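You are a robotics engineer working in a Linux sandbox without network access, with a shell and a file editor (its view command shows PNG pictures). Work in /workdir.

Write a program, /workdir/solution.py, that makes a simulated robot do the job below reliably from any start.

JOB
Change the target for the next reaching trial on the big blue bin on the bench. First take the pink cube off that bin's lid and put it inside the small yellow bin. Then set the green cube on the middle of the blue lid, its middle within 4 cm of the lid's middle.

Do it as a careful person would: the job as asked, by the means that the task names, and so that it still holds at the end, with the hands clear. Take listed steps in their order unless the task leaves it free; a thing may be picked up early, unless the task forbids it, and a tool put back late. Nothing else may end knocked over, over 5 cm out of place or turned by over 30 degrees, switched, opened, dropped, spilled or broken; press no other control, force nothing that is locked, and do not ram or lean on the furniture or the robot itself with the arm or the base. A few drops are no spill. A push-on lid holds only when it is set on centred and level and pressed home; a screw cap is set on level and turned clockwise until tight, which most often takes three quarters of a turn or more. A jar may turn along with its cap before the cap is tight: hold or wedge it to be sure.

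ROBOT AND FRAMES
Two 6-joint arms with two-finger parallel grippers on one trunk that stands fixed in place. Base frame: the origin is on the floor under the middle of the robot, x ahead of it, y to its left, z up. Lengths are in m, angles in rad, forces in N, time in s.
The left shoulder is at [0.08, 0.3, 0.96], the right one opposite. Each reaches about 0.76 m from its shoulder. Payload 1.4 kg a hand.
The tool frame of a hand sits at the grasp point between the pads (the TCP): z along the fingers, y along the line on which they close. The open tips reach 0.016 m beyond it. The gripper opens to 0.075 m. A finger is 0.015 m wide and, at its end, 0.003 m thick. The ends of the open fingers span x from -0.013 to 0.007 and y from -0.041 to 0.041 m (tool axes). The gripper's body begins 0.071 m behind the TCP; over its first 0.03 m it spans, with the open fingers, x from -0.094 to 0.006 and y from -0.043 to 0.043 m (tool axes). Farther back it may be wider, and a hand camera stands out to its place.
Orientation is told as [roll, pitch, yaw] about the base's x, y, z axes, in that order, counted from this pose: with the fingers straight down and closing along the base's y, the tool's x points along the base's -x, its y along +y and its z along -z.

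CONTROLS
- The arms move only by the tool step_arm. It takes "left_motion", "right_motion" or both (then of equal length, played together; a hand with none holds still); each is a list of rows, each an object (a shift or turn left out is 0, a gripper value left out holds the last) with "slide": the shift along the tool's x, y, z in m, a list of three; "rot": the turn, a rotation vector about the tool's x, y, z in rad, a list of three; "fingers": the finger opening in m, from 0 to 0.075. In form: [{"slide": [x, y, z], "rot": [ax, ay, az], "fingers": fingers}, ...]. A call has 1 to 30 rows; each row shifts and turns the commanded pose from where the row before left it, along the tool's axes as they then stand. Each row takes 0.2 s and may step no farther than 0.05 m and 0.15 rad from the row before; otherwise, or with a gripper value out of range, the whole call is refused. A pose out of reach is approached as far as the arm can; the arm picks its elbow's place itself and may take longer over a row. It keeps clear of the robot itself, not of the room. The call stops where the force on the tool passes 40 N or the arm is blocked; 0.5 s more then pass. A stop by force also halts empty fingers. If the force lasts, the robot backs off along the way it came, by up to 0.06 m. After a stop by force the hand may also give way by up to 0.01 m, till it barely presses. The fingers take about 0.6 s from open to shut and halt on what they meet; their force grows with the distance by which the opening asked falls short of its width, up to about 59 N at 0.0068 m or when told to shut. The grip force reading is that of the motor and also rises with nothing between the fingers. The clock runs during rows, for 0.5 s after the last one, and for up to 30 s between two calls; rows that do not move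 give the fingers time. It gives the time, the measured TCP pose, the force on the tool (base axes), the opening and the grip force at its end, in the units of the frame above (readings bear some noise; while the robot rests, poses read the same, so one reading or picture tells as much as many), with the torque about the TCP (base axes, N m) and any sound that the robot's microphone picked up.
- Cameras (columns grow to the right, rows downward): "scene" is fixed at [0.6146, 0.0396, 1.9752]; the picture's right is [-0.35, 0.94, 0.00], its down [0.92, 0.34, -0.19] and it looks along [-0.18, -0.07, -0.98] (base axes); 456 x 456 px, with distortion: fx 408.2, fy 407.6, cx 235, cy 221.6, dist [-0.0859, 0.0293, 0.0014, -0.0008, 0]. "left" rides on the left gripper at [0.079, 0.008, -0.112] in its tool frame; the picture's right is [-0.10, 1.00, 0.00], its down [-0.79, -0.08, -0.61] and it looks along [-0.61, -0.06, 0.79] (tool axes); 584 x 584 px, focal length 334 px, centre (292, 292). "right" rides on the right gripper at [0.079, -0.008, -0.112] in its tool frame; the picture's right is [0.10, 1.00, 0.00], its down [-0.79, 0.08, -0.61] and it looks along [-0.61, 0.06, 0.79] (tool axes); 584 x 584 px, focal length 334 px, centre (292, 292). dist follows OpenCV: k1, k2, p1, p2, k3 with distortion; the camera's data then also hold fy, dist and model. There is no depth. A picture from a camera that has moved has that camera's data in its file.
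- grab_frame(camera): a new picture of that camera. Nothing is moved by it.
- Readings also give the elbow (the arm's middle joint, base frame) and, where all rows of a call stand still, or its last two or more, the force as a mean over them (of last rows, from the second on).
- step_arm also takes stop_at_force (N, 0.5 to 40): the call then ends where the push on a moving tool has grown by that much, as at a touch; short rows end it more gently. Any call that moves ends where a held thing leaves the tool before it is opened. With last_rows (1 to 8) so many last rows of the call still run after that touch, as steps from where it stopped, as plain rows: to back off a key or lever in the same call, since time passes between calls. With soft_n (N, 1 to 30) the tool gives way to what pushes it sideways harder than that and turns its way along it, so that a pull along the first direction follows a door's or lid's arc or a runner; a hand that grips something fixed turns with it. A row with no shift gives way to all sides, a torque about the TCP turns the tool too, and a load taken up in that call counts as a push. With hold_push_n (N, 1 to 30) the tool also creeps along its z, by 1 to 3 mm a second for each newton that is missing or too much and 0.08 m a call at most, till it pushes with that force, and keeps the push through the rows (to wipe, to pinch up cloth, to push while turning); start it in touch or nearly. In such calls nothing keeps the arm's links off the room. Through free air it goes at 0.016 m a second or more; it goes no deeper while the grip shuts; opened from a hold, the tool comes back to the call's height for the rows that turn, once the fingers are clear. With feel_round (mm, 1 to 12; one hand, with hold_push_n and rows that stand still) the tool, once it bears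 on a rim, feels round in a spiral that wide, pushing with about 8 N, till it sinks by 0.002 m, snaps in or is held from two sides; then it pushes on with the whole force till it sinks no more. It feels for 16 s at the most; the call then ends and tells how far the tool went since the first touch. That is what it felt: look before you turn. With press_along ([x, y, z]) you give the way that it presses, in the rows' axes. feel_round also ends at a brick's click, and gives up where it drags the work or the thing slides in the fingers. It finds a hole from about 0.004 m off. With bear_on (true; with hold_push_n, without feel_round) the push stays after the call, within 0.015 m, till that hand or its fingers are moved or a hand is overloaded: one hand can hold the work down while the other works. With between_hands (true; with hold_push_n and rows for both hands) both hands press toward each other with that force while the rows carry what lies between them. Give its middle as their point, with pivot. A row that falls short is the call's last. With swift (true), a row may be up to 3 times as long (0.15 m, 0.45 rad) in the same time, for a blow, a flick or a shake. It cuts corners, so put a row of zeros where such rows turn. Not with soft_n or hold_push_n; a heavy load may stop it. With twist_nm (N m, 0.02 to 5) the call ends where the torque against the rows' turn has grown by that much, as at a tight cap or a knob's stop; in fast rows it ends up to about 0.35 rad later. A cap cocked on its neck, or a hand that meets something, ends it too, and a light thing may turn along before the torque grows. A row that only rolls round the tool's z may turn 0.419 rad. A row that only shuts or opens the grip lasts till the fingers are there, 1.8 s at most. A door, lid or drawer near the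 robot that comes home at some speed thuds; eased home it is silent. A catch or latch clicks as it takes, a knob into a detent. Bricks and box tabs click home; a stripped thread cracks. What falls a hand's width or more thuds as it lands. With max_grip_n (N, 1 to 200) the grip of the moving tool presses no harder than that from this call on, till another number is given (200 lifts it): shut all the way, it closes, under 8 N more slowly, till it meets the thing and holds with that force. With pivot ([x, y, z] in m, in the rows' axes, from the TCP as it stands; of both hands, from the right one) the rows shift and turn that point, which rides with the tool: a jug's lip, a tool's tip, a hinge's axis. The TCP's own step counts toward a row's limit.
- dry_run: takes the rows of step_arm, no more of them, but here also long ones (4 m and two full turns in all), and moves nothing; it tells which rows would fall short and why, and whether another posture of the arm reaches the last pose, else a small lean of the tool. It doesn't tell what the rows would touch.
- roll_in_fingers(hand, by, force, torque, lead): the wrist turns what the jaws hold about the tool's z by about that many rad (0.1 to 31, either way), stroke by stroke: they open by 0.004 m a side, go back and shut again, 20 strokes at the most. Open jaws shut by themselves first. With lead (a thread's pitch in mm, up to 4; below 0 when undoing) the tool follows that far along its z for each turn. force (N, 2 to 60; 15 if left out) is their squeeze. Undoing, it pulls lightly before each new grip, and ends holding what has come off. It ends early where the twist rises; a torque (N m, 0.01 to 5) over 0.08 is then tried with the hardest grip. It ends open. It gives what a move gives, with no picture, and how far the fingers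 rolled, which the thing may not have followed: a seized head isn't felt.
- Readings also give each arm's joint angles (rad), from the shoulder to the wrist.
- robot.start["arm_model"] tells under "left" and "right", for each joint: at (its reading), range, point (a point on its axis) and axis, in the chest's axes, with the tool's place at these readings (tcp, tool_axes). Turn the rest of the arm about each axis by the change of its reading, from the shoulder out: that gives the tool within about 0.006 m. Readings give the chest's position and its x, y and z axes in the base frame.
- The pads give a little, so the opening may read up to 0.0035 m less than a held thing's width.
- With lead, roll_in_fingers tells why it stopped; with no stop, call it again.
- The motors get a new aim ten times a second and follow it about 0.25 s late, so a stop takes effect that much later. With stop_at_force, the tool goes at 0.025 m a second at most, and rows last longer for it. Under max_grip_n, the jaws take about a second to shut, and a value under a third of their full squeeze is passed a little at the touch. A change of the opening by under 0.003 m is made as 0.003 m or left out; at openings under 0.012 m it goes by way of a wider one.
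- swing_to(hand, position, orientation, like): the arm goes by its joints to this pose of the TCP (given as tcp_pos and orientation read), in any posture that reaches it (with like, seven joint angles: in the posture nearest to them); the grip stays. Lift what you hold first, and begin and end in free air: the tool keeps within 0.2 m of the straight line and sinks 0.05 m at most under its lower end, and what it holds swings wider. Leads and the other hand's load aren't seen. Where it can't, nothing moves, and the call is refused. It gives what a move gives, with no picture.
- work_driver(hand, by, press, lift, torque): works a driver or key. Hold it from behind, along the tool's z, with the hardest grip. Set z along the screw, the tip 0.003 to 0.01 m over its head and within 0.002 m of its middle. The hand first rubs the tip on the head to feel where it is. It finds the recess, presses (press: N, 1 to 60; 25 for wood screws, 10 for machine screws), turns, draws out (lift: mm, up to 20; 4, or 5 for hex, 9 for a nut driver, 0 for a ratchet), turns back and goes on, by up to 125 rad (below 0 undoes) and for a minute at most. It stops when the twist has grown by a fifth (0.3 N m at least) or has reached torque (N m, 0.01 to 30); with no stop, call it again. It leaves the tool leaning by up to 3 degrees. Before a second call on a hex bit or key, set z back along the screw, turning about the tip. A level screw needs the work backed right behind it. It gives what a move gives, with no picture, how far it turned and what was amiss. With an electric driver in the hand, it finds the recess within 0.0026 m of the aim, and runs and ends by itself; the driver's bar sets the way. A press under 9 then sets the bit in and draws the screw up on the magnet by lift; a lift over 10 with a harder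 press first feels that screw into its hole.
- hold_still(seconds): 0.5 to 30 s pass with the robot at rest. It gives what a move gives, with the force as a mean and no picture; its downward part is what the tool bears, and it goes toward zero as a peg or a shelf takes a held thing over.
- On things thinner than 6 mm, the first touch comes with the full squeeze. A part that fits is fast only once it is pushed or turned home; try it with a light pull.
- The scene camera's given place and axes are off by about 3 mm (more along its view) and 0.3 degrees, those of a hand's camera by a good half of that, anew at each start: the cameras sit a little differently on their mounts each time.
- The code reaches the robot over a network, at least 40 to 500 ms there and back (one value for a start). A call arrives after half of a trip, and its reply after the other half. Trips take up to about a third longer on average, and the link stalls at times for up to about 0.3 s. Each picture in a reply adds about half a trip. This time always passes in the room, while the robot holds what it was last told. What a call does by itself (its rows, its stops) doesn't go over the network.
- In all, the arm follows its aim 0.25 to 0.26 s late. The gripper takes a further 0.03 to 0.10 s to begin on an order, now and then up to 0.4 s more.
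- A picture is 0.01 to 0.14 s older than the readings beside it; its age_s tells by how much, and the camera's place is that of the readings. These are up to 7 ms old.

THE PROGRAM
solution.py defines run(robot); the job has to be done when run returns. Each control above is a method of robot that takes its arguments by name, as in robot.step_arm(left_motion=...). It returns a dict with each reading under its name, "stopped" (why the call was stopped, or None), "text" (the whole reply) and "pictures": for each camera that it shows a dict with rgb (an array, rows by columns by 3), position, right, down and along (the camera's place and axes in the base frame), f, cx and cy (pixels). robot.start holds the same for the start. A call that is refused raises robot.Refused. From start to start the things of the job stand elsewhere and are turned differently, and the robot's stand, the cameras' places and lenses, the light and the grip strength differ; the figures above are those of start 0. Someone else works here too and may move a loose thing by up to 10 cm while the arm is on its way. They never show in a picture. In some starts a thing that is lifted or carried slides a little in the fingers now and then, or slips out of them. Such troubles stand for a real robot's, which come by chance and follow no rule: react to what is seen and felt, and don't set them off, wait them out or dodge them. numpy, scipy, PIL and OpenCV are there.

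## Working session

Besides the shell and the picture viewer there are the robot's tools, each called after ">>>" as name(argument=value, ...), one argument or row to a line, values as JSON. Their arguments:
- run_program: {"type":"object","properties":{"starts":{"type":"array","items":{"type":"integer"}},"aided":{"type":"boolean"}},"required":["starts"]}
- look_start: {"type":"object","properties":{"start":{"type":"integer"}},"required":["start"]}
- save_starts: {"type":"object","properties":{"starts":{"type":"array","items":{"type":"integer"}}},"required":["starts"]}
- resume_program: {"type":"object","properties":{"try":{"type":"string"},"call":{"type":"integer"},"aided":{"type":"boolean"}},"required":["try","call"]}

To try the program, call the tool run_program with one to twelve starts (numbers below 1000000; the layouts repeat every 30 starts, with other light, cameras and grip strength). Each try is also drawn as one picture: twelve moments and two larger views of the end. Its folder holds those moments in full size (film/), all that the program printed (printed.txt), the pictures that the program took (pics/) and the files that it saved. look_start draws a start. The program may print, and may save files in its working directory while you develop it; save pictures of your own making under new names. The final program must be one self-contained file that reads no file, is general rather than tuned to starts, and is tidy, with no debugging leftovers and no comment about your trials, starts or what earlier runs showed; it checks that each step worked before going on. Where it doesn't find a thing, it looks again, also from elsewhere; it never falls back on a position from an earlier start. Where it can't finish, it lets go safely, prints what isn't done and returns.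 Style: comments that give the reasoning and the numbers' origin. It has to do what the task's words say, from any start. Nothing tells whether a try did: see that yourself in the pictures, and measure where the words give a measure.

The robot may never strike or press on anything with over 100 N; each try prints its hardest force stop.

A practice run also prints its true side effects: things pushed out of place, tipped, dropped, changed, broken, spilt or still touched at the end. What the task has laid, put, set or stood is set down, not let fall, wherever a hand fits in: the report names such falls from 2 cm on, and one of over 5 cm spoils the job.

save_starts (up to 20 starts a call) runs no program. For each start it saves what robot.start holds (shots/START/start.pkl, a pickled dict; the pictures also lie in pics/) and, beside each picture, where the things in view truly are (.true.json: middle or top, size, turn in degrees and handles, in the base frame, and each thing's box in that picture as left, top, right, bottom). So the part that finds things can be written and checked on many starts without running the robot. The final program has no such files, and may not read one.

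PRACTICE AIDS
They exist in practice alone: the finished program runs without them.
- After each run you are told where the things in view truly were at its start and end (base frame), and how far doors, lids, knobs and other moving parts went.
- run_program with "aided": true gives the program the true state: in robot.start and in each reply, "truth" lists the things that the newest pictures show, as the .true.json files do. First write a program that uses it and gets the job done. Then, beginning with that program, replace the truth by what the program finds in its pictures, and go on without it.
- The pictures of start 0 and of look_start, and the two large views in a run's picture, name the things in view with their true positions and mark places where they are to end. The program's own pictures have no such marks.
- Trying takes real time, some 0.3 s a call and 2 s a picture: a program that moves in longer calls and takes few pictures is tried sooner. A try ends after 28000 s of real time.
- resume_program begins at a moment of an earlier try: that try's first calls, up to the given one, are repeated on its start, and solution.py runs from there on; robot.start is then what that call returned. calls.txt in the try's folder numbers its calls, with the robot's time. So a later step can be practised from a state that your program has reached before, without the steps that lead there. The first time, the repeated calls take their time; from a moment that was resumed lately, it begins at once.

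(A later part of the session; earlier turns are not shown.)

>>> run_program(
  starts=[91,96,97,98,103,104,106,117,105,107,108,109],
)

```text
start 91: the program ran to its end; ended at 167 s after 61 calls; force stops 0; side effects: none; picture: runs/017_start91/film.png
truly, at the start (base frame, m): cube middle [0.6, -0.03, 1.054], turned 0.0 degrees; cube bin middle [0.597, 0.317, 0.822], turned 113.0 degrees; cube middle [0.57, -0.25, 1.054], turned 0.0 degrees; rover bin lid panel top [0.66, -0.192, 1.035], turned 0.0 degrees; cube middle [0.53, 0.321, 0.779], turned -136.0 degrees; cube middle [0.554, 0.266, 0.779], turned -147.0 degrees; cube middle [0.609, 0.289, 0.779], turned -169.0 degrees; rover bin middle [0.66, -0.2, 0.91], turned 0.0 degrees; rover bin lid middle [0.66, -0.2, 1.049], turned 0.0 degrees
truly, at the end (base frame, m): cube middle [0.651, 0.341, 0.779], turned 13.0 degrees; cube bin middle [0.597, 0.317, 0.822], turned 113.0 degrees; cube middle [0.655, -0.208, 1.05], turned 18.0 degrees; rover bin lid panel top [0.66, -0.192, 1.035], turned 0.0 degrees; cube middle [0.53, 0.321, 0.779], turned -136.0 degrees
Done: the pink cube is in the yellow bin and the green one on the middle of the lid.

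start 96: the program ran to its end; ended at 159 s after 61 calls; force stops 0; side effects: none; picture: runs/017_start96/film.png
truly, at the start (base frame, m): cube middle [0.6, -0.03, 1.054], turned 0.0 degrees; cube bin middle [0.602, 0.239, 0.822], turned 87.0 degrees; cube middle [0.57, -0.25, 1.054], turned 0.0 degrees; rover bin lid panel top [0.66, -0.192, 1.035], turned 0.0 degrees; cube middle [0.544, 0.272, 0.779], turned -162.0 degrees; cube middle [0.54, 0.212, 0.779], turned -173.0 degrees; cube middle [0.6, 0.209, 0.779], turned 165.0 degrees; rover bin middle [0.66, -0.2, 0.91], turned 0.0 degrees; rover bin lid middle [0.66, -0.2, 1.049], turned 0.0 degrees
truly, at the end (base frame, m): cube middle [0.66, 0.238, 0.779], turned -14.0 degrees; cube bin middle [0.602, 0.239, 0.822], turned 87.0 degrees; cube middle [0.658, -0.201, 1.05], turned 25.0 degrees; rover bin lid panel top [0.66, -0.192, 1.035], turned 0.0 degrees
Done: the pink cube is in the yellow bin and the green one on the middle of the lid.

start 97: the program ran to its end; ended at 164 s after 62 calls; force stops 0; side effects: none; picture: runs/017_start97/film.png
truly, at the start (base frame, m): cube middle [0.6, -0.03, 1.054], turned 0.0 degrees; cube bin middle [0.588, 0.302, 0.822], turned 107.0 degrees; cube middle [0.57, -0.25, 1.054], turned 0.0 degrees; rover bin lid panel top [0.66, -0.192, 1.035], turned 0.0 degrees; cube middle [0.522, 0.313, 0.779], turned -142.0 degrees; cube middle [0.54, 0.255, 0.779], turned -153.0 degrees; cube middle [0.597, 0.273, 0.779], turned -175.0 degrees; rover bin middle [0.66, -0.2, 0.91], turned 0.0 degrees; rover bin lid middle [0.66, -0.2, 1.049], turned 0.0 degrees
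truly, at the end (base frame, m): cube middle [0.642, 0.318, 0.779], turned 4.0 degrees; cube bin middle [0.588, 0.302, 0.822], turned 107.0 degrees; cube middle [0.662, -0.203, 1.05], turned 23.0 degrees; rover bin lid panel top [0.66, -0.192, 1.035], turned 0.0 degrees; cube middle [0.522, 0.313, 0.779], turned -142.0 degrees
Done: the pink cube is in the yellow bin and the green one on the middle of the lid.

start 98: the program ran to its end; ended at 167 s after 57 calls; force stops 0; side effects: none; picture: runs/017_start98/film.png
truly, at the start (base frame, m): cube middle [0.6, -0.03, 1.054], turned 0.0 degrees; cube bin middle [0.591, 0.293, 0.822], turned 108.0 degrees; cube middle [0.57, -0.25, 1.054], turned 0.0 degrees; rover bin lid panel top [0.66, -0.192, 1.035], turned 0.0 degrees; cube middle [0.525, 0.303, 0.779], turned -141.0 degrees; cube middle [0.543, 0.246, 0.779], turned -152.0 degrees; cube middle [0.6, 0.264, 0.779], turned -174.0 degrees; rover bin middle [0.66, -0.2, 0.91], turned 0.0 degrees; rover bin lid middle [0.66, -0.2, 1.049], turned 0.0 degrees
truly, at the end (base frame, m): cube middle [0.653, 0.299, 0.779], turned 1.0 degrees; cube bin middle [0.591, 0.293, 0.822], turned 108.0 degrees; cube middle [0.648, -0.211, 1.05], turned 25.0 degrees; rover bin lid panel top [0.66, -0.192, 1.035], turned 0.0 degrees
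Done: the pink cube is in the yellow bin and the green one on the middle of the lid.

start 103: the program ran to its end; ended at 150 s after 61 calls; force stops 0; side effects: none; picture: runs/017_start103/film.png
truly, at the start (base frame, m): cube middle [0.6, -0.03, 1.054], turned 0.0 degrees; cube bin middle [0.592, 0.29, 0.822], turned 117.0 degrees; cube middle [0.57, -0.25, 1.054], turned 0.0 degrees; rover bin lid panel top [0.66, -0.192, 1.035], turned 0.0 degrees; cube middle [0.525, 0.289, 0.779], turned -132.0 degrees; cube middle [0.553, 0.236, 0.779], turned -143.0 degrees; cube middle [0.606, 0.263, 0.779], turned -165.0 degrees; rover bin middle [0.66, -0.2, 0.91], turned 0.0 degrees; rover bin lid middle [0.66, -0.2, 1.049], turned 0.0 degrees
truly, at the end (base frame, m): cube middle [0.647, 0.318, 0.779], turned 111.0 degrees; cube bin middle [0.592, 0.29, 0.822], turned 117.0 degrees; cube middle [0.654, -0.206, 1.05], turned 25.0 degrees; rover bin lid panel top [0.66, -0.192, 1.035], turned 0.0 degrees; cube middle [0.525, 0.289, 0.779], turned -132.0 degrees
Done: the pink cube is in the yellow bin and the green one on the middle of the lid.

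start 104: the program ran to its end; ended at 151 s after 57 calls; force stops 0; side effects: none; picture: runs/017_start104/film.png
truly, at the start (base frame, m): cube middle [0.6, -0.03, 1.054], turned 0.0 degrees; cube bin middle [0.591, 0.294, 0.822], turned 88.0 degrees; cube middle [0.57, -0.25, 1.054], turned 0.0 degrees; rover bin lid panel top [0.66, -0.192, 1.035], turned 0.0 degrees; cube middle [0.53, 0.266, 0.779], turned -172.0 degrees; cube middle [0.532, 0.326, 0.779], turned -161.0 degrees; cube middle [0.59, 0.264, 0.779], turned 166.0 degrees; rover bin middle [0.66, -0.2, 0.91], turned 0.0 degrees; rover bin lid middle [0.66, -0.2, 1.049], turned 0.0 degrees
truly, at the end (base frame, m): cube middle [0.649, 0.282, 0.779], turned -18.0 degrees; cube bin middle [0.591, 0.294, 0.822], turned 88.0 degrees; cube middle [0.663, -0.199, 1.05], turned 19.0 degrees; rover bin lid panel top [0.66, -0.192, 1.035], turned 0.0 degrees; cube middle [0.532, 0.326, 0.779], turned -161.0 degrees
Done: the pink cube is in the yellow bin and the green one on the middle of the lid.

start 106: the program ran to its end; ended at 155 s after 60 calls; force stops 0; side effects: none; picture: runs/017_start106/film.png
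truly, at the start (base frame, m): cube middle [0.6, -0.03, 1.054], turned 0.0 degrees; cube bin middle [0.604, 0.243, 0.822], turned 84.0 degrees; cube middle [0.57, -0.25, 1.054], turned 0.0 degrees; rover bin lid panel top [0.66, -0.192, 1.035], turned 0.0 degrees; cube middle [0.548, 0.279, 0.779], turned -165.0 degrees; cube middle [0.541, 0.22, 0.779], turned -176.0 degrees; cube middle [0.601, 0.213, 0.779], turned 162.0 degrees; rover bin middle [0.66, -0.2, 0.91], turned 0.0 degrees; rover bin lid middle [0.66, -0.2, 1.049], turned 0.0 degrees
truly, at the end (base frame, m): cube middle [0.659, 0.229, 0.779], turned -26.0 degrees; cube bin middle [0.604, 0.243, 0.822], turned 84.0 degrees; cube middle [0.652, -0.209, 1.05], turned 26.0 degrees; rover bin lid panel top [0.66, -0.192, 1.035], turned 0.0 degrees
Done: the pink cube is in the yellow bin and the green one on the middle of the lid.

start 117: the program ran to its end; ended at 158 s after 62 calls; force stops 0; side effects: none; picture: runs/017_start117/film.png
truly, at the start (base frame, m): cube middle [0.6, -0.03, 1.054], turned 0.0 degrees; cube bin middle [0.601, 0.285, 0.822], turned 110.0 degrees; cube middle [0.57, -0.25, 1.054], turned 0.0 degrees; rover bin lid panel top [0.66, -0.192, 1.035], turned 0.0 degrees; cube middle [0.555, 0.237, 0.779], turned -150.0 degrees; cube middle [0.611, 0.257, 0.779], turned -172.0 degrees; rover bin middle [0.66, -0.2, 0.91], turned 0.0 degrees; rover bin lid middle [0.66, -0.2, 1.049], turned 0.0 degrees
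truly, at the end (base frame, m): cube middle [0.663, 0.305, 0.779], turned 101.0 degrees; cube bin middle [0.601, 0.285, 0.822], turned 110.0 degrees; cube middle [0.656, -0.209, 1.05], turned 25.0 degrees; rover bin lid panel top [0.66, -0.192, 1.035], turned 0.0 degrees
Done: the pink cube is in the yellow bin and the green one on the middle of the lid.

start 105: the program ran to its end; ended at 172 s after 61 calls; force stops 0; side effects: none; picture: runs/017_start105/film.png
truly, at the start (base frame, m): cube middle [0.55, -0.03, 1.054], turned 0.0 degrees; cube bin middle [0.564, 0.209, 0.822], turned 92.0 degrees; cube middle [0.52, -0.25, 1.054], turned 0.0 degrees; rover bin lid panel top [0.61, -0.192, 1.035], turned 0.0 degrees; cube middle [0.503, 0.237, 0.779], turned -157.0 degrees; cube middle [0.505, 0.177, 0.779], turned -168.0 degrees; cube middle [0.565, 0.179, 0.779], turned 170.0 degrees
truly, at the end (base frame, m): cube middle [0.623, 0.211, 0.779], turned 84.0 degrees; cube bin middle [0.564, 0.209, 0.822], turned 92.0 degrees; cube middle [0.609, -0.205, 1.05], turned 4.0 degrees; rover bin lid panel top [0.61, -0.192, 1.035], turned 0.0 degrees; rover bin lid middle [0.61, -0.2, 1.049], turned 0.0 degrees
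Done: the pink cube is in the yellow bin and the green one on the middle of the lid.

start 107: the program ran to its end; ended at 187 s after 68 calls; force stops 0; side effects: none; picture: runs/017_start107/film.png
truly, at the start (base frame, m): cube middle [0.55, -0.08, 1.054], turned 0.0 degrees; cube bin middle [0.543, 0.289, 0.822], turned 80.0 degrees; cube middle [0.52, -0.3, 1.054], turned 0.0 degrees; rover bin lid panel top [0.61, -0.242, 1.035], turned 0.0 degrees; cube middle [0.479, 0.27, 0.779], turned -180.0 degrees; cube middle [0.489, 0.329, 0.779], turned -169.0 degrees; cube middle [0.538, 0.259, 0.779], turned 158.0 degrees; rover bin lid middle [0.61, -0.25, 1.049], turned 0.0 degrees
truly, at the end (base frame, m): cube middle [0.603, 0.279, 0.779], turned 85.0 degrees; cube bin middle [0.543, 0.289, 0.822], turned 80.0 degrees; cube middle [0.614, -0.251, 1.05], turned 0.0 degrees; rover bin lid panel top [0.61, -0.242, 1.035], turned 0.0 degrees; rover bin lid middle [0.61, -0.25, 1.049], turned 0.0 degrees; cube middle [0.489, 0.329, 0.779], turned -169.0 degrees; cube middle [0.479, 0.27, 0.779], turned -180.0 degrees
Done: the pink cube is in the yellow bin and the green one on the middle of the lid.

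start 108: the program ran to its end; ended at 147 s after 63 calls; force stops 0; side effects: none; picture: runs/017_start108/film.png
truly, at the start (base frame, m): cube middle [0.55, -0.08, 1.054], turned 0.0 degrees; cube bin middle [0.537, 0.251, 0.822], turned 102.0 degrees; cube middle [0.52, -0.3, 1.054], turned 0.0 degrees; rover bin lid panel top [0.61, -0.242, 1.035], turned 0.0 degrees; cube middle [0.472, 0.268, 0.779], turned -147.0 degrees; cube middle [0.484, 0.209, 0.779], turned -158.0 degrees; cube middle [0.543, 0.222, 0.779], turned 180.0 degrees; rover bin lid middle [0.61, -0.25, 1.049], turned 0.0 degrees; rover bin middle [0.61, -0.25, 0.91], turned 0.0 degrees
truly, at the end (base frame, m): cube middle [0.599, 0.264, 0.779], turned 95.0 degrees; cube bin middle [0.537, 0.251, 0.822], turned 102.0 degrees; cube middle [0.608, -0.255, 1.05], turned 10.0 degrees; rover bin lid panel top [0.61, -0.242, 1.035], turned 0.0 degrees; rover bin lid middle [0.61, -0.25, 1.049], turned 0.0 degrees; cube middle [0.472, 0.268, 0.779], turned -147.0 degrees; rover bin middle [0.61, -0.25, 0.91], turned 0.0 degrees
Done: the pink cube is in the yellow bin and the green one on the middle of the lid.

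start 109: the program ran to its end; ended at 183 s after 70 calls; force stops 0; side effects: none; picture: runs/017_start109/film.png
truly, at the start (base frame, m): cube middle [0.55, -0.08, 1.054], turned 0.0 degrees; cube bin middle [0.547, 0.183, 0.822], turned 78.0 degrees; cube middle [0.52, -0.3, 1.054], turned 0.0 degrees; rover bin lid panel top [0.61, -0.242, 1.035], turned 0.0 degrees; cube middle [0.495, 0.225, 0.779], turned -171.0 degrees; cube middle [0.482, 0.166, 0.779], turned 178.0 degrees; rover bin lid middle [0.61, -0.25, 1.049], turned 0.0 degrees
truly, at the end (base frame, m): cube middle [0.608, 0.164, 0.779], turned 75.0 degrees; cube bin middle [0.547, 0.183, 0.822], turned 78.0 degrees; cube middle [0.609, -0.256, 1.05], turned 15.0 degrees; rover bin lid panel top [0.61, -0.242, 1.035], turned 0.0 degrees; rover bin lid middle [0.61, -0.25, 1.049], turned 0.0 degrees
Done: the pink cube is in the yellow bin and the green one on the middle of the lid.
```

View /workdir/runs/017_start98/film.png

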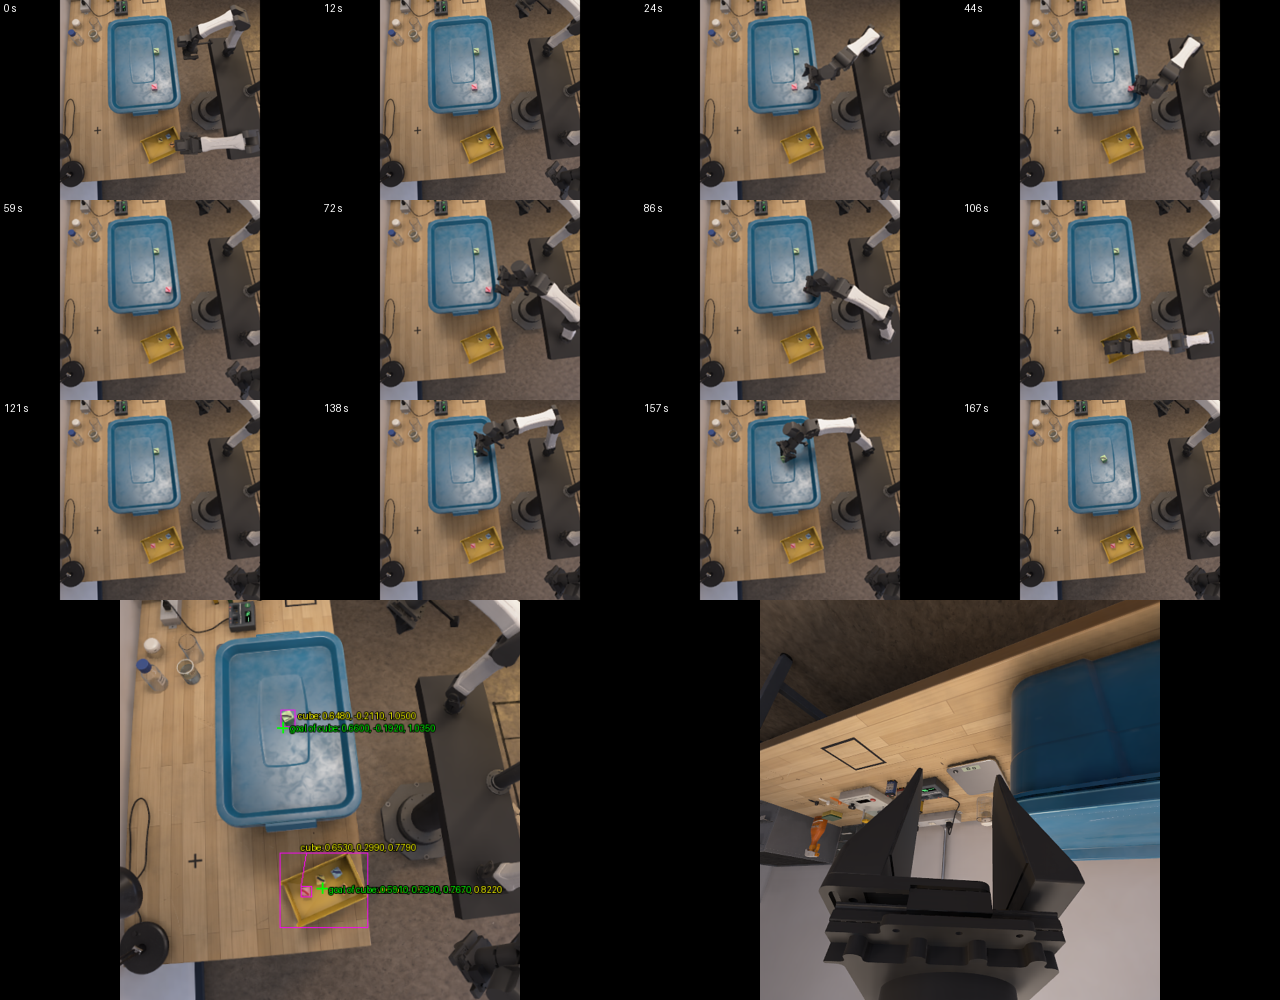

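```bash
cd /workdir; cat src/z_dev.py; cut -c1-170 runs/017_start109/trace.txt | head -120
```

```text
# ======== development logging only
import pickle, traceback, time as _time
_run = run
def run(robot):
    np.set_printoptions(precision=1, suppress=True, linewidth=200)
    T = open('trace.txt', 'w'); LOG = []; st = {'t': 0, 'n': 0, 'truth': robot.start.get('truth')}
    def say(*a): print('%6.1f #%d' % (st['t'], st['n']), *a, file=T, flush=True)
    def q(p): return '[%.0f %.0f %.0f h%.0f d%.0f]' % (*(p[:3] * 1e3), *np.degrees(p[3:]))
    mode = MODES.get('%.4f' % robot.start['pictures']['scene']['position'][0], {}); say('mode', mode)
    def blind(pics):
        if mode.get('blind') and 'scene' in pics: pics['scene'] = dict(pics['scene'], rgb=np.full_like(pics['scene']['rgb'], 128))
    blind(robot.start['pictures'])
    class Rb:
        Refused = robot.Refused; start = robot.start
        def __getattr__(s, name):
            def f(**k):
                r = getattr(robot, name)(**k); st['n'] += 1
                blind(r.get('pictures') or {})
                st['t'] = r.get('time', st['t'])
                if r.get('truth'): st['truth'] = r['truth']
                if name == 'grab_frame':
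                    c = k['camera']; LOG.append(dict(cam=c, pic=r['pictures'][c], truth=r.get('truth'), reading=st.get('last'), t=st['t'], n=st['n']))
                    say('PIC', len(LOG) - 1, c)
                else:
                    st['last'] = {a: b for a, b in r.items() if a not in ('truth', 'pictures')}
                    extra = [l for l in r['text'].split('\n') if not l.startswith(('time', 'left_', 'right_', 'chest', 'truth', 'stops so')) and 'allow a turn' not in l]
                    if r['stopped'] or extra: say('  !!', r['stopped'], str(extra)[:300])
                return r
            return f
    def hook(cls, name, after):
        old = getattr(cls, name)
        def f(self, *a, **k):
            try: r = old(self, *a, **k)
            except Setback as e:
                say(name, 'SETBACK', e); raise
            after(self, r, *a, **k); return r
        setattr(cls, name, f)
    def tr(colour):
        t = st['truth']
        if not t: return ''
        w = J[0].world.cubes.get(colour)
        c = [x for x in t if x['name'] == 'cube']
        if not c or w is None: return ''
        c = min(c, key=lambda x: np.linalg.norm(np.array(x['centre']) - w.pos))
        return 'vs truth %s yaw %.0f' % ((w.pos - c['centre']) * 1e3, np.degrees(wrap(w.yaw - np.radians(c['yaw']), np.pi / 2)))
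    def fol(a, r, corners, **k):
        g = corners[-1]; e = a.where() - g; L = st['last']
        say(a.side, 'go', *[q(c) for c in corners], 'err', e[:3] * 1e3, np.degrees(e[3:]), 'F', np.array(L[a.side + '_force']), 'op %.1f' % (a.opening * 1e3), 'sl %.0f' % (a.slack(g) * 1e3))
    hook(Arm, 'play', lambda a, r, c, st_, tr_: fol(a, r, c))
    hook(Arm, 'follow', lambda *a, **k: None)
    hook(Arm, 'travel', lambda *a, **k: None)
    hook(Arm, 'set_fingers', lambda a, r, o, **k: say(a.side, 'fingers', o, '-> %.1f' % (a.opening * 1e3), st['last'][a.side + '_finger_force']))
    def lk(a, r):
        LOG[-1].update(twist=a.twist, shift=a.shift, load=a.load and vars(a.load), world=pickle.dumps({k: (vars(v) if isinstance(v, Thing) else {c: vars(x) for c, x in v.items()} if isinstance(v, dict) else v) for k, v in vars(a.world).items()}))
    hook(Arm, 'look', lk)
    hook(Arm, 'learn', lambda a, r, t, s: say('   learn', np.degrees(t), s * 1e3, '=>', np.degrees(a.twist), a.shift * 1e3))
    _fit = fit_hand_view
    def fit(view, tcp, targets):
        r = _fit(view, tcp, targets); say('   fit', *['%.2f/%d' % (t.share, len(t.outline)) for t in targets], np.degrees(r[0]), r[1] * 1e3); return r
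    globals()['fit_hand_view'] = fit
    hook(Arm, 'measure_load', lambda a, r, v: say('   held', a.load.offset * 1e3))
    hook(Job, 'fit_cube', lambda j, r, a, v, c, *w: say('   cube', c, r, *((j.world.cubes[c].pos * 1e3, '%.0f' % np.degrees(j.world.cubes[c].yaw), 'in tool', a.true_axes().T @ (j.world.cubes[c].pos - a.where()[:3]) * 1e3, tr(c)) if r else ())))
    hook(Job, 'sight_box', lambda j, r, a, v, search=True: say('   box', r, *((j.world.box.pos * 1e3, '%.0f' % np.degrees(j.world.box.yaw), len(j.world.contents)) if r else ())))
    hook(Job, 'read_scene', lambda j, r, p: say('scene', r, *[(np.round(t.pos[:2] * 1e3).tolist(), round(np.degrees(t.yaw))) for t in (j.world.lid, j.world.box) if t]))
    hook(Job, 'locate', lambda j, r, c: say('located', c, j.world.cubes[c].pos * 1e3, tr(c)))
    hook(Job, 'choose', lambda j, r, c: say('CHOOSE', c, r[0].side, 'cost %.1f' % r[1].cost, q(r[1].pose), 'relay', None if r[2] is None else (r[2][0][0] * 1e3, round(np.degrees(r[2][1])))))
    hook(Job, 'pick', lambda j, r, a, c, p: say('PICKED', c, a.load.offset * 1e3))
    hook(Job, 'place', lambda j, r, *a: say('PLACED'))
    _send = Arm.send
    def send(a, rows, **o):
        d = mode.get('drop')
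        if d and a.load and a.load.colour == d[0] and len(rows) > 6:
            p, R = a.tcp.copy(), a.axes.copy()
            for i, row in enumerate(rows):
                p = p + R @ row.get('slide', [0, 0, 0]); R = R @ turn(row.get('rot', [0, 0, 0]))
                if eval(d[1], dict(globals(), p=p, w=a.world)):
                    say('FORCED DROP at', p * 1e3); mode.pop('drop')
                    rows = rows[:i + 1] + [{'fingers': 0.05}, {}, {'fingers': 0.0}, {}, {}]
                    l, a.load = a.load, None; _send(a, rows); a.load = l; a.aim = a.tcp, a.axes
                    return _send(a, [{}])
        return _send(a, rows, **o)
    Arm.send = send
    _choose = Job.choose
    def choose(j, c):
        d = mode.get('stale')
        if d and d[0] == c: j.world.cubes[c].pos += d[1]; j.world.cubes[c].yaw += d[2]; mode.pop('stale')
        return _choose(j, c)
    Job.choose = choose
    _mb = Job.measure_box
    def mb(j, a):
        d = mode.pop('box', None)
        if d: j.world.box = Thing(j.world.box.pos + d[0], j.world.box.yaw + d[1])
        return _mb(j, a)
    Job.measure_box = mb
    J = []
    _init = Job.__init__
    def init(j, r): _init(j, r); J.append(j)
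    Job.__init__ = init
    if mode.get('tour'):
        def _run(rb):
            j = Job(rb)
            for seen in j.look_around(): pass
    else: _run = globals()['_run']
    try: _run(Rb())
    except Exception:
        traceback.print_exc(file=T); print(traceback.format_exc()[-600:])
    say('END cpu %.0f' % _time.process_time())
    pickle.dump(LOG, open('log.pkl', 'wb'))
   0.0 #0 mode {}
   0.0 #0 scene True ([613.0, -250.0], 180) ([549.0, 185.0], -13)
   5.2 #1 left go [306 300 1033 h-0 d78] [297 338 1055 h7 d71] [270 450 1120 h30 d60] err [ 0.1 -1.1 -0.4] [-0.2 -0. ] F [-1.3 -1.7 -3.4] op 75.1 sl 17
   9.1 #2 right go [237 -463 1034 h-0 d79] [245 -459 1055 h-8 d71] [270 -450 1120 h-30 d60] err [-1.1  0.1 -3.7] [0.3 0.9] F [-0.4 -1.5 -2. ] op 75.1 sl 17
   9.1 #3 PIC 0 scene
   9.1 #3 scene True ([613.0, -250.0], 0) ([549.0, 185.0], -13)
   9.1 #3 located pink [ 553.2  -78.  1053.5] 
   9.1 #3 CHOOSE pink right cost 1.2 [544 -79 1060 h5 d48] relay (array([ 492.8,  -30.1, 1038. ,    0. ]), 45)
  15.7 #4 right fingers 0.066 -> 65.9 0.1
  21.9 #5 right go [449 -174 1120 h-4 d47] [509 -82 1121 h5 d42] err [-0.9 -1.5  2.6] [-0.4 -0.3] F [-6.6 -4.1 -5.8] op 65.9 sl 22
  21.9 #6 PIC 1 right
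  21.9 #6    fit 0.95/176 1.00/71 [-2.2 -1.7  0. ] [-0.7  2.   0.8]
  21.9 #6    learn [-2.2 -1.7  0. ] [-0.7  2.   0.8] => [-2.2 -1.7  0. ] [-0.7  2.   0.8]
  21.9 #6    cube pink True [ 555.4  -81.7 1053.8] -4 in tool [23.5 -1.7 81.7] 
  25.0 #7 right go [531 -84 1089 h5 d45] err [-3.3  0.2  7.7] [ 0.  -0.8] F [0.3 0.8 2.7] op 65.9 sl 18
  25.0 #8 PIC 2 right
  25.0 #8    fit 0.93/165 1.00/76 [-0.1  0.1 -0.1] [-0.4  0.6  0.5]
  25.0 #8    learn [-0.1  0.1 -0.1] [-0.4  0.6  0.5] => [-2.2 -1.6 -0.1] [-1.   2.6  1.3]
  25.0 #8    cube pink True [ 556.8  -82.3 1054. ] -4 in tool [10.3 -1.7 50.9] 
  28.2 #9 right go [550 -83 1059 h5 d48] err [-0.3  0.8 -1. ] [-0.1  0.3] F [-4.7 -1.6 -0.7] op 65.9 sl 13
  28.2 #10 PIC 3 right
  28.2 #10    fit 1.00/159 1.00/91 [0.8 0.1 0.1] [-0.7  0.5  1.1]
  28.2 #10    learn [0.8 0.1 0.1] [-0.7  0.5  1.1] => [-1.4 -1.5  0. ] [-1.7  3.1  2.4]
  28.2 #10    cube pink True [ 558.8  -79.5 1055. ] -6 in tool [-4.8  1.2  9.4] 
  32.6 #11 right fingers 0.0 -> 30.8 14.7
  35.3 #12 right go [514 -85 1119 h5 d42] err [ 0.4  0.2 -6.3] [0.  0.9] F [-4.6 -3.2 -6.2] op 30.8 sl 21
  35.3 #12 PICKED pink [-4.8  0.   9.4]
  39.0 #13 right go [469 -73 1113 h35 d51] [454 -69 1113 h45 d54] err [-0.5  0.2  2. ] [-0.4 -0.5] F [-1.5  0.  -1.7] op 30.8 sl 13
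  39.0 #14 PIC 4 right
  39.0 #14    held [-1.  -0.   0.1]
  39.0 #14    fit 0.98/101 [ 0.7 -1.1  0.2] [-0.  -0.  -2.3]
  39.0 #14    learn [ 0.7 -1.1  0.2] [-0.  -0.  -2.3] => [-0.7 -2.6  0.2] [-1.7  3.   0. ]
  42.6 #15 right go [457 -65 1114 h44 d47] [466 -53 1117 h40 d32] err [ 1.   0.1 -4.1] [0.1 1. ] F [ 2.  -0.4  0.7] op 30.8 sl 84
  42.6 #16 PIC 5 right
  42.6 #16    held [-2.6 -0.   0.9]
  42.6 #16    fit 0.98/102 [-0.2 -0.2  0.1] [-0.1  0.1 -0.6]
  42.6 #16    learn [-0.2 -0.2  0.1] [-0.1  0.1 -0.6] => [-0.8 -2.8  0.3] [-1.8  3.2 -0.5]
  45.1 #17 right go [482 -39 1077 h40 d32] err [-0.9 -1.   4.9] [ 0.3 -0. ] F [0.5 0.1 2.5] op 30.8 sl 98
  45.1 #18 PIC 6 right
  45.1 #18    held [-3.6  0.   3.1]
  47.4 #19 right go [489 -33 1056 h40 d32] err [-0.5 -0.5  2.3] [ 0.1 -0.4] F [-1.3 -0.7  2. ] op 30.8 sl 105
  48.9 #20 right fingers 0.048 -> 47.8 0.0
  51.2 #21 right go [464 -54 1116 h40 d32] err [ 1.   3.3 -9.2] [-0.2  0.9] F [-0.2  0.7 -3.2] op 47.8 sl 85
  51.2 #21 PLACED
  58.2 #22 right go [319 -350 1117 h-13 d53] [270 -450 1120 h-30 d60] err [-1.9 -0.3 -0.3] [-0.2 -0.1] F [ 0.9  2.7 -1.4] op 47.8 sl 12
  58.2 #23 PIC 7 scene
  58.2 #23 scene True ([613.0, -250.0], 180) ([549.0, 185.0], -13)
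  58.2 #23 located pink [ 496.5  -30.4 1053.5] 
  58.2 #23 CHOOSE pink left cost 1.0 [491 -24 1060 h-50 d48] relay None
  63.4 #24 left fingers 0.066 -> 65.9 0.2
  71.9 #26 left go [350 271 1121 h-2 d53] [468 3 1121 h-50 d42] err [-0.   1.6  3.1] [ 0.7 -0.2] F [-4.8  3.6 -4.3] op 65.9 sl 24
  71.9 #27 PIC 8 left
  71.9 #27    fit 0.96/94 1.00/107 [ 0.5 -1.4  0.4] [ 1.1  1.7 -3.4]
  71.9 #27    learn [ 0.5 -1.4  0.4] [ 1.1  1.7 -3.4] => [ 0.5 -1.4  0.4] [ 1.1  1.7 -3.4]
  71.9 #27    cube pink True [ 495.   -35.4 1053.8] 38 in tool [ 18.1 -10.3  80.3] 
  74.9 #28 left go [476 -13 1085 h-50 d46] err [-0.9  1.   1.7] [-0.1 -0.4] F [-4.8  3.8 -3.9] op 65.9 sl 16
  74.9 #29 PIC 9 left
  74.9 #29    fit 0.99/81 1.00/74 [0.3 0.2 0.2] [0.1 0.3 1.3]
  74.9 #29    learn [0.3 0.2 0.2] [0.1 0.3 1.3] => [ 0.9 -1.3  0.6] [ 1.2  2.  -2.1]
  74.9 #29    cube pink True [ 496.3  -36.5 1053.9] 38 in tool [ 0.2 -0.3 47.3] 
  77.9 #30 left go [492 -31 1058 h-50 d46] err [-2.2  2.2  0.9] [0.  0.6] F [-4.4  4.  -3.2] op 65.9 sl 17
  79.4 #31 left go [492 -31 1058 h-50 d46] err [0.1 0.7 0.9] [-0.   0.1] F [-4.2  4.1 -2.1] op 65.9 sl 17
  79.4 #32 PIC 10 left
  79.4 #32    fit 1.00/70 1.00/70 [ 0.2  0.2 -0.1] [-0.6  0.3  0.4]
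  79.4 #32    learn [ 0.2  0.2 -0.1] [-0.6  0.3  0.4] => [ 1.  -1.1  0.5] [ 0.6  2.3 -1.7]
  79.4 #32    cube pink True [ 497.9  -37.6 1054.2] 40 in tool [-3.5  0.3 10.8] 
  83.5 #33 left fingers 0.0 -> 30.8 14.6
  86.0 #34 left go [462 4 1112 h-50 d46] err [  0.6  -4.  -10. ] [0.2 1.1] F [-0.7 -1.1 -2. ] op 30.8 sl 16
  86.0 #34 PICKED pink [-3.5  0.  10.8]
  91.0 #35 left go [438 18 1127 h-50 d47] [452 63 1127 h-41 d50] [520 192 1030 h-13 d60] err [-4.5 -2.3  3.3] [-0.7 -0. ] F [-4.1  0.8 -1.1] op 30.8 sl 35
  91.0 #36 PIC 11 left
  91.0 #36    held [ 5.  -0.  -0.1]
  91.0 #36    fit 0.99/156 [-0.2  0.3  0. ] [-0.1  0.2  3.7]
  91.0 #36    learn [-0.2  0.3  0. ] [-0.1  0.2  3.7] => [ 0.8 -0.8  0.5] [0.5 2.6 2. ]
  91.0 #36    box True [550.6 182.9  -0. ] -13 7
  96.3 #37 left go [601 171 935 h-15 d60] err [-3.3 -0.5  4.1] [0.3 0.1] F [-6.2  0.4 -2.1] op 30.8 sl 17
  96.3 #38 PIC 12 left
  96.3 #38    held [ 5.2 -0.  -0.2]
  96.3 #38    fit 0.98/167 [-0.4  0.  -0. ] [-0.1 -0.1  1.4]
  96.3 #38    learn [-0.4  0.  -0. ] [-0.1 -0.1  1.4] => [ 0.4 -0.7  0.5] [0.4 2.5 3.4]
  96.3 #38    box True [551.8 183.8  -0. ] -13 7
 101.7 #39 left go [602 172 935 h-15 d60] [613 169 810 h-15 d60] err [ 1.2 -1.4  8.6] [-0.2 -0.8] F [-0.1 -0.1  1.8] op 30.8 sl 41
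 101.7 #40 PIC 13 left
 101.7 #40    held [ 4.7 -0.  -0.1]
 104.3 #41 left go [614 169 785 h-15 d60] err [-1.1 -0.2  4.2] [-0.1  0.1] F [-2.9 -0.5  3.3] op 30.8 sl 43
 105.8 #42 left go [614 169 785 h-15 d60] err [ 0.  -0.6  4. ] [-0.2  0. ] F [-7.1  1.3  3.4] op 30.8 sl 43
 108.1 #43 left fingers 0.048 -> 47.8 0.2
 112.0 #44 left go [602 172 935 h-15 d60] err [-0.1 -0.2 -7.6] [0.  0.8] F [-3.  -0.4 -2.4] op 47.8 sl 16
 112.0 #44 PLACED
 118.7 #45 left go [270 450 1120 h30 d60] err [ 1.3 -0.4 -0.9] [0.1 0.3] F [ 0.4  0.3 -2.2] op 47.8 sl 17
 118.7 #46 PIC 14 scene
 118.7 #46 scene True ([613.0, -250.0], 180) ([549.0, 185.0], -13)
 125.3 #47 left go [458 257 1052 h-2 d60] [520 192 1030 h-13 d60] err [-1.6  2.8  1.8] [ 0.7 -0.5] F [-6.   2.2 -3.1] op 47.8 sl 39
 125.3 #48 PIC 15 left
 125.3 #48    fit 0.84/32 1.00/64 [ 0.9 -0.2 -0. ] [ 0.2 -0.1 -0.3]
 125.3 #48    learn [ 0.9 -0.2 -0. ] [ 0.2 -0.1 -0.3] => [ 1.3 -0.9  0.5] [0.6 2.4 3.1]
 125.3 #48    cube pink True [617.6 159.5 775.5] -15 in tool [ 39.9 -19.4 273.2] 
 125.3 #48 located pink [617.6 159.5 775.5] 
 125.3 #48 located green [ 522.3 -297.6 1053.5] 
 125.3 #48 CHOOSE green right cost 0.3 [518 -298 1060 h0 d44] relay None
 132.8 #49 left go [270 450 1120 h30 d60] err [ 0.9 -0.2 -2.3] [0.3 0.3] F [-0.1 -2.  -2.4] op 47.8 sl 15
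 134.2 #50 right fingers 0.066 -> 65.6 0.0
 138.9 #51 right go [322 -413 1120 h-23 d56] [483 -298 1121 h0 d44] err [-3.2 -1.2  1.5] [-0.8  0.1] F [-1.1 -0.4 -0.4] op 65.6 sl 52
 138.9 #52 PIC 16 right
 138.9 #52    fit 0.99/151 1.00/71 [-1.1  0.5  0.5] [ 0.2  0.5 -1.1]
 138.9 #52    learn [-1.1  0.5  0.5] [ 0.2  0.5 -1.1] => [-1.9 -2.3  0.7] [-1.6  3.7 -1.6]
 138.9 #52    cube green True [ 521.6 -296.6 1053.5] 1 in tool [19.2  3.1 77.4] 
 142.0 #53 right go [500 -297 1091 h0 d44] err [-2.4 -0.1  5.5] [ 0.2 -0.3] F [-0.4 -1.   1.9] op 65.6 sl 66
 142.0 #54 PIC 17 right
 142.0 #54    fit 0.99/140 1.00/77 [-0.1  0.2  0.2] [-0.3  0.5  1.8]
 142.0 #54    learn [-0.1  0.2  0.2] [-0.3  0.5  1.8] => [-2.  -2.1  1. ] [-1.9  4.2  0.2]
 142.0 #54    cube green True [ 522.  -297.2 1053.5] 1 in tool [14.8 -1.  49. ] 
 145.1 #55 right go [518 -297 1060 h0 d44] err [-0.   1.2  0.9] [0.2 0. ] F [-0.9 -0.9  1.3] op 65.6 sl 79
 145.1 #56 PIC 18 right
 145.1 #56    fit 0.98/179 1.00/86 [0.2 0.3 0.1] [-0.2 -0.1  0.7]
 145.1 #56    learn [0.2 0.3 0.1] [-0.2 -0.1  0.7] => [-1.8 -1.8  1.1] [-2.1  4.1  0.9]
 145.1 #56    cube green True [ 522.6 -296.6 1053.4] -0 in tool [ 2.5 -0.4  9.7] 
 149.4 #57 right fingers 0.0 -> 30.5 15.8
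 151.7 #58 right go [482 -297 1121 h0 d44] err [ 2.   1.  -7.5] [0.  1.1] F [ 0.1 -0.1 -2.5] op 30.5 sl 56
 151.7 #58 PICKED green [ 2.5 -0.   9.7]
```

```bash
cd /workdir; cat > t54.py <<'E'
import sys,glob,re,numpy as np
for pat in sys.argv[1:]:
  for f in sorted(glob.glob(f'runs/{pat}/trace.txt')):
    o=[];cur=None
    for l in open(f):
        m=re.search(r'(PICKED (\w+)|held) \[([^\]]*)\]',l)
        if m:
            v=np.array(m.group(3).split(),float)
            if m.group(2): o.append('| %s(%.0f,%.0f)'%(m.group(2)[0],v[0],v[2]));cur=v
            elif np.linalg.norm(v-cur)>3: o.append('→(%.0f,%.0f)'%(v[0],v[2]));cur=v
        if 'SETBACK' in l or '!!' in l: o.append('['+l.strip()[10:110]+']')
    print(f.split('/')[1],*o)
E
python t54.py '017_*'
```

```text
017_start103 | p(-3,17) →(-7,11) | p(3,12) →(6,8) | g(2,8) →(-1,10)
017_start104 | p(-1,18) →(-1,13) | p(-1,9) →(5,9) | g(3,9)
017_start105 | p(-1,16) →(-3,10) →(-1,7) | p(-5,9) →(0,2) | g(1,9)
017_start106 | p(0,19) →(-7,11) | p(-1,12) →(-2,15) | g(3,10) →(-0,14)
017_start107 | p(-4,11) →(2,4) | p(-3,9) →(-1,3) →(-0,-0) | g(4,9)
017_start108 | p(-4,6) →(-1,4) | p(-0,8) →(2,2) | g(3,11) →(0,12)
017_start109 | p(-5,9) →(-1,0) →(-4,3) | p(-4,11) →(5,-0) | g(2,10)
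017_start117 | p(-0,21) →(-4,14) | p(3,8) →(7,2) | g(-2,8) →(-6,12)
017_start91 | p(-1,16) →(-5,8) →(-6,5) | p(-4,8) →(-1,4) →(0,1) | g(5,10) →(1,11)
017_start96 | p(-4,17) →(1,6) | p(-3,8) →(-3,3) | g(4,10)
017_start97 | p(-2,15) →(-2,9) →(-11,3) | p(-4,6) →(-1,11) | g(-3,7) →(-5,10)
017_start98 | p(1,21) →(-4,26) | p(1,8) →(-2,10) | g(-1,9) →(-4,17)
```

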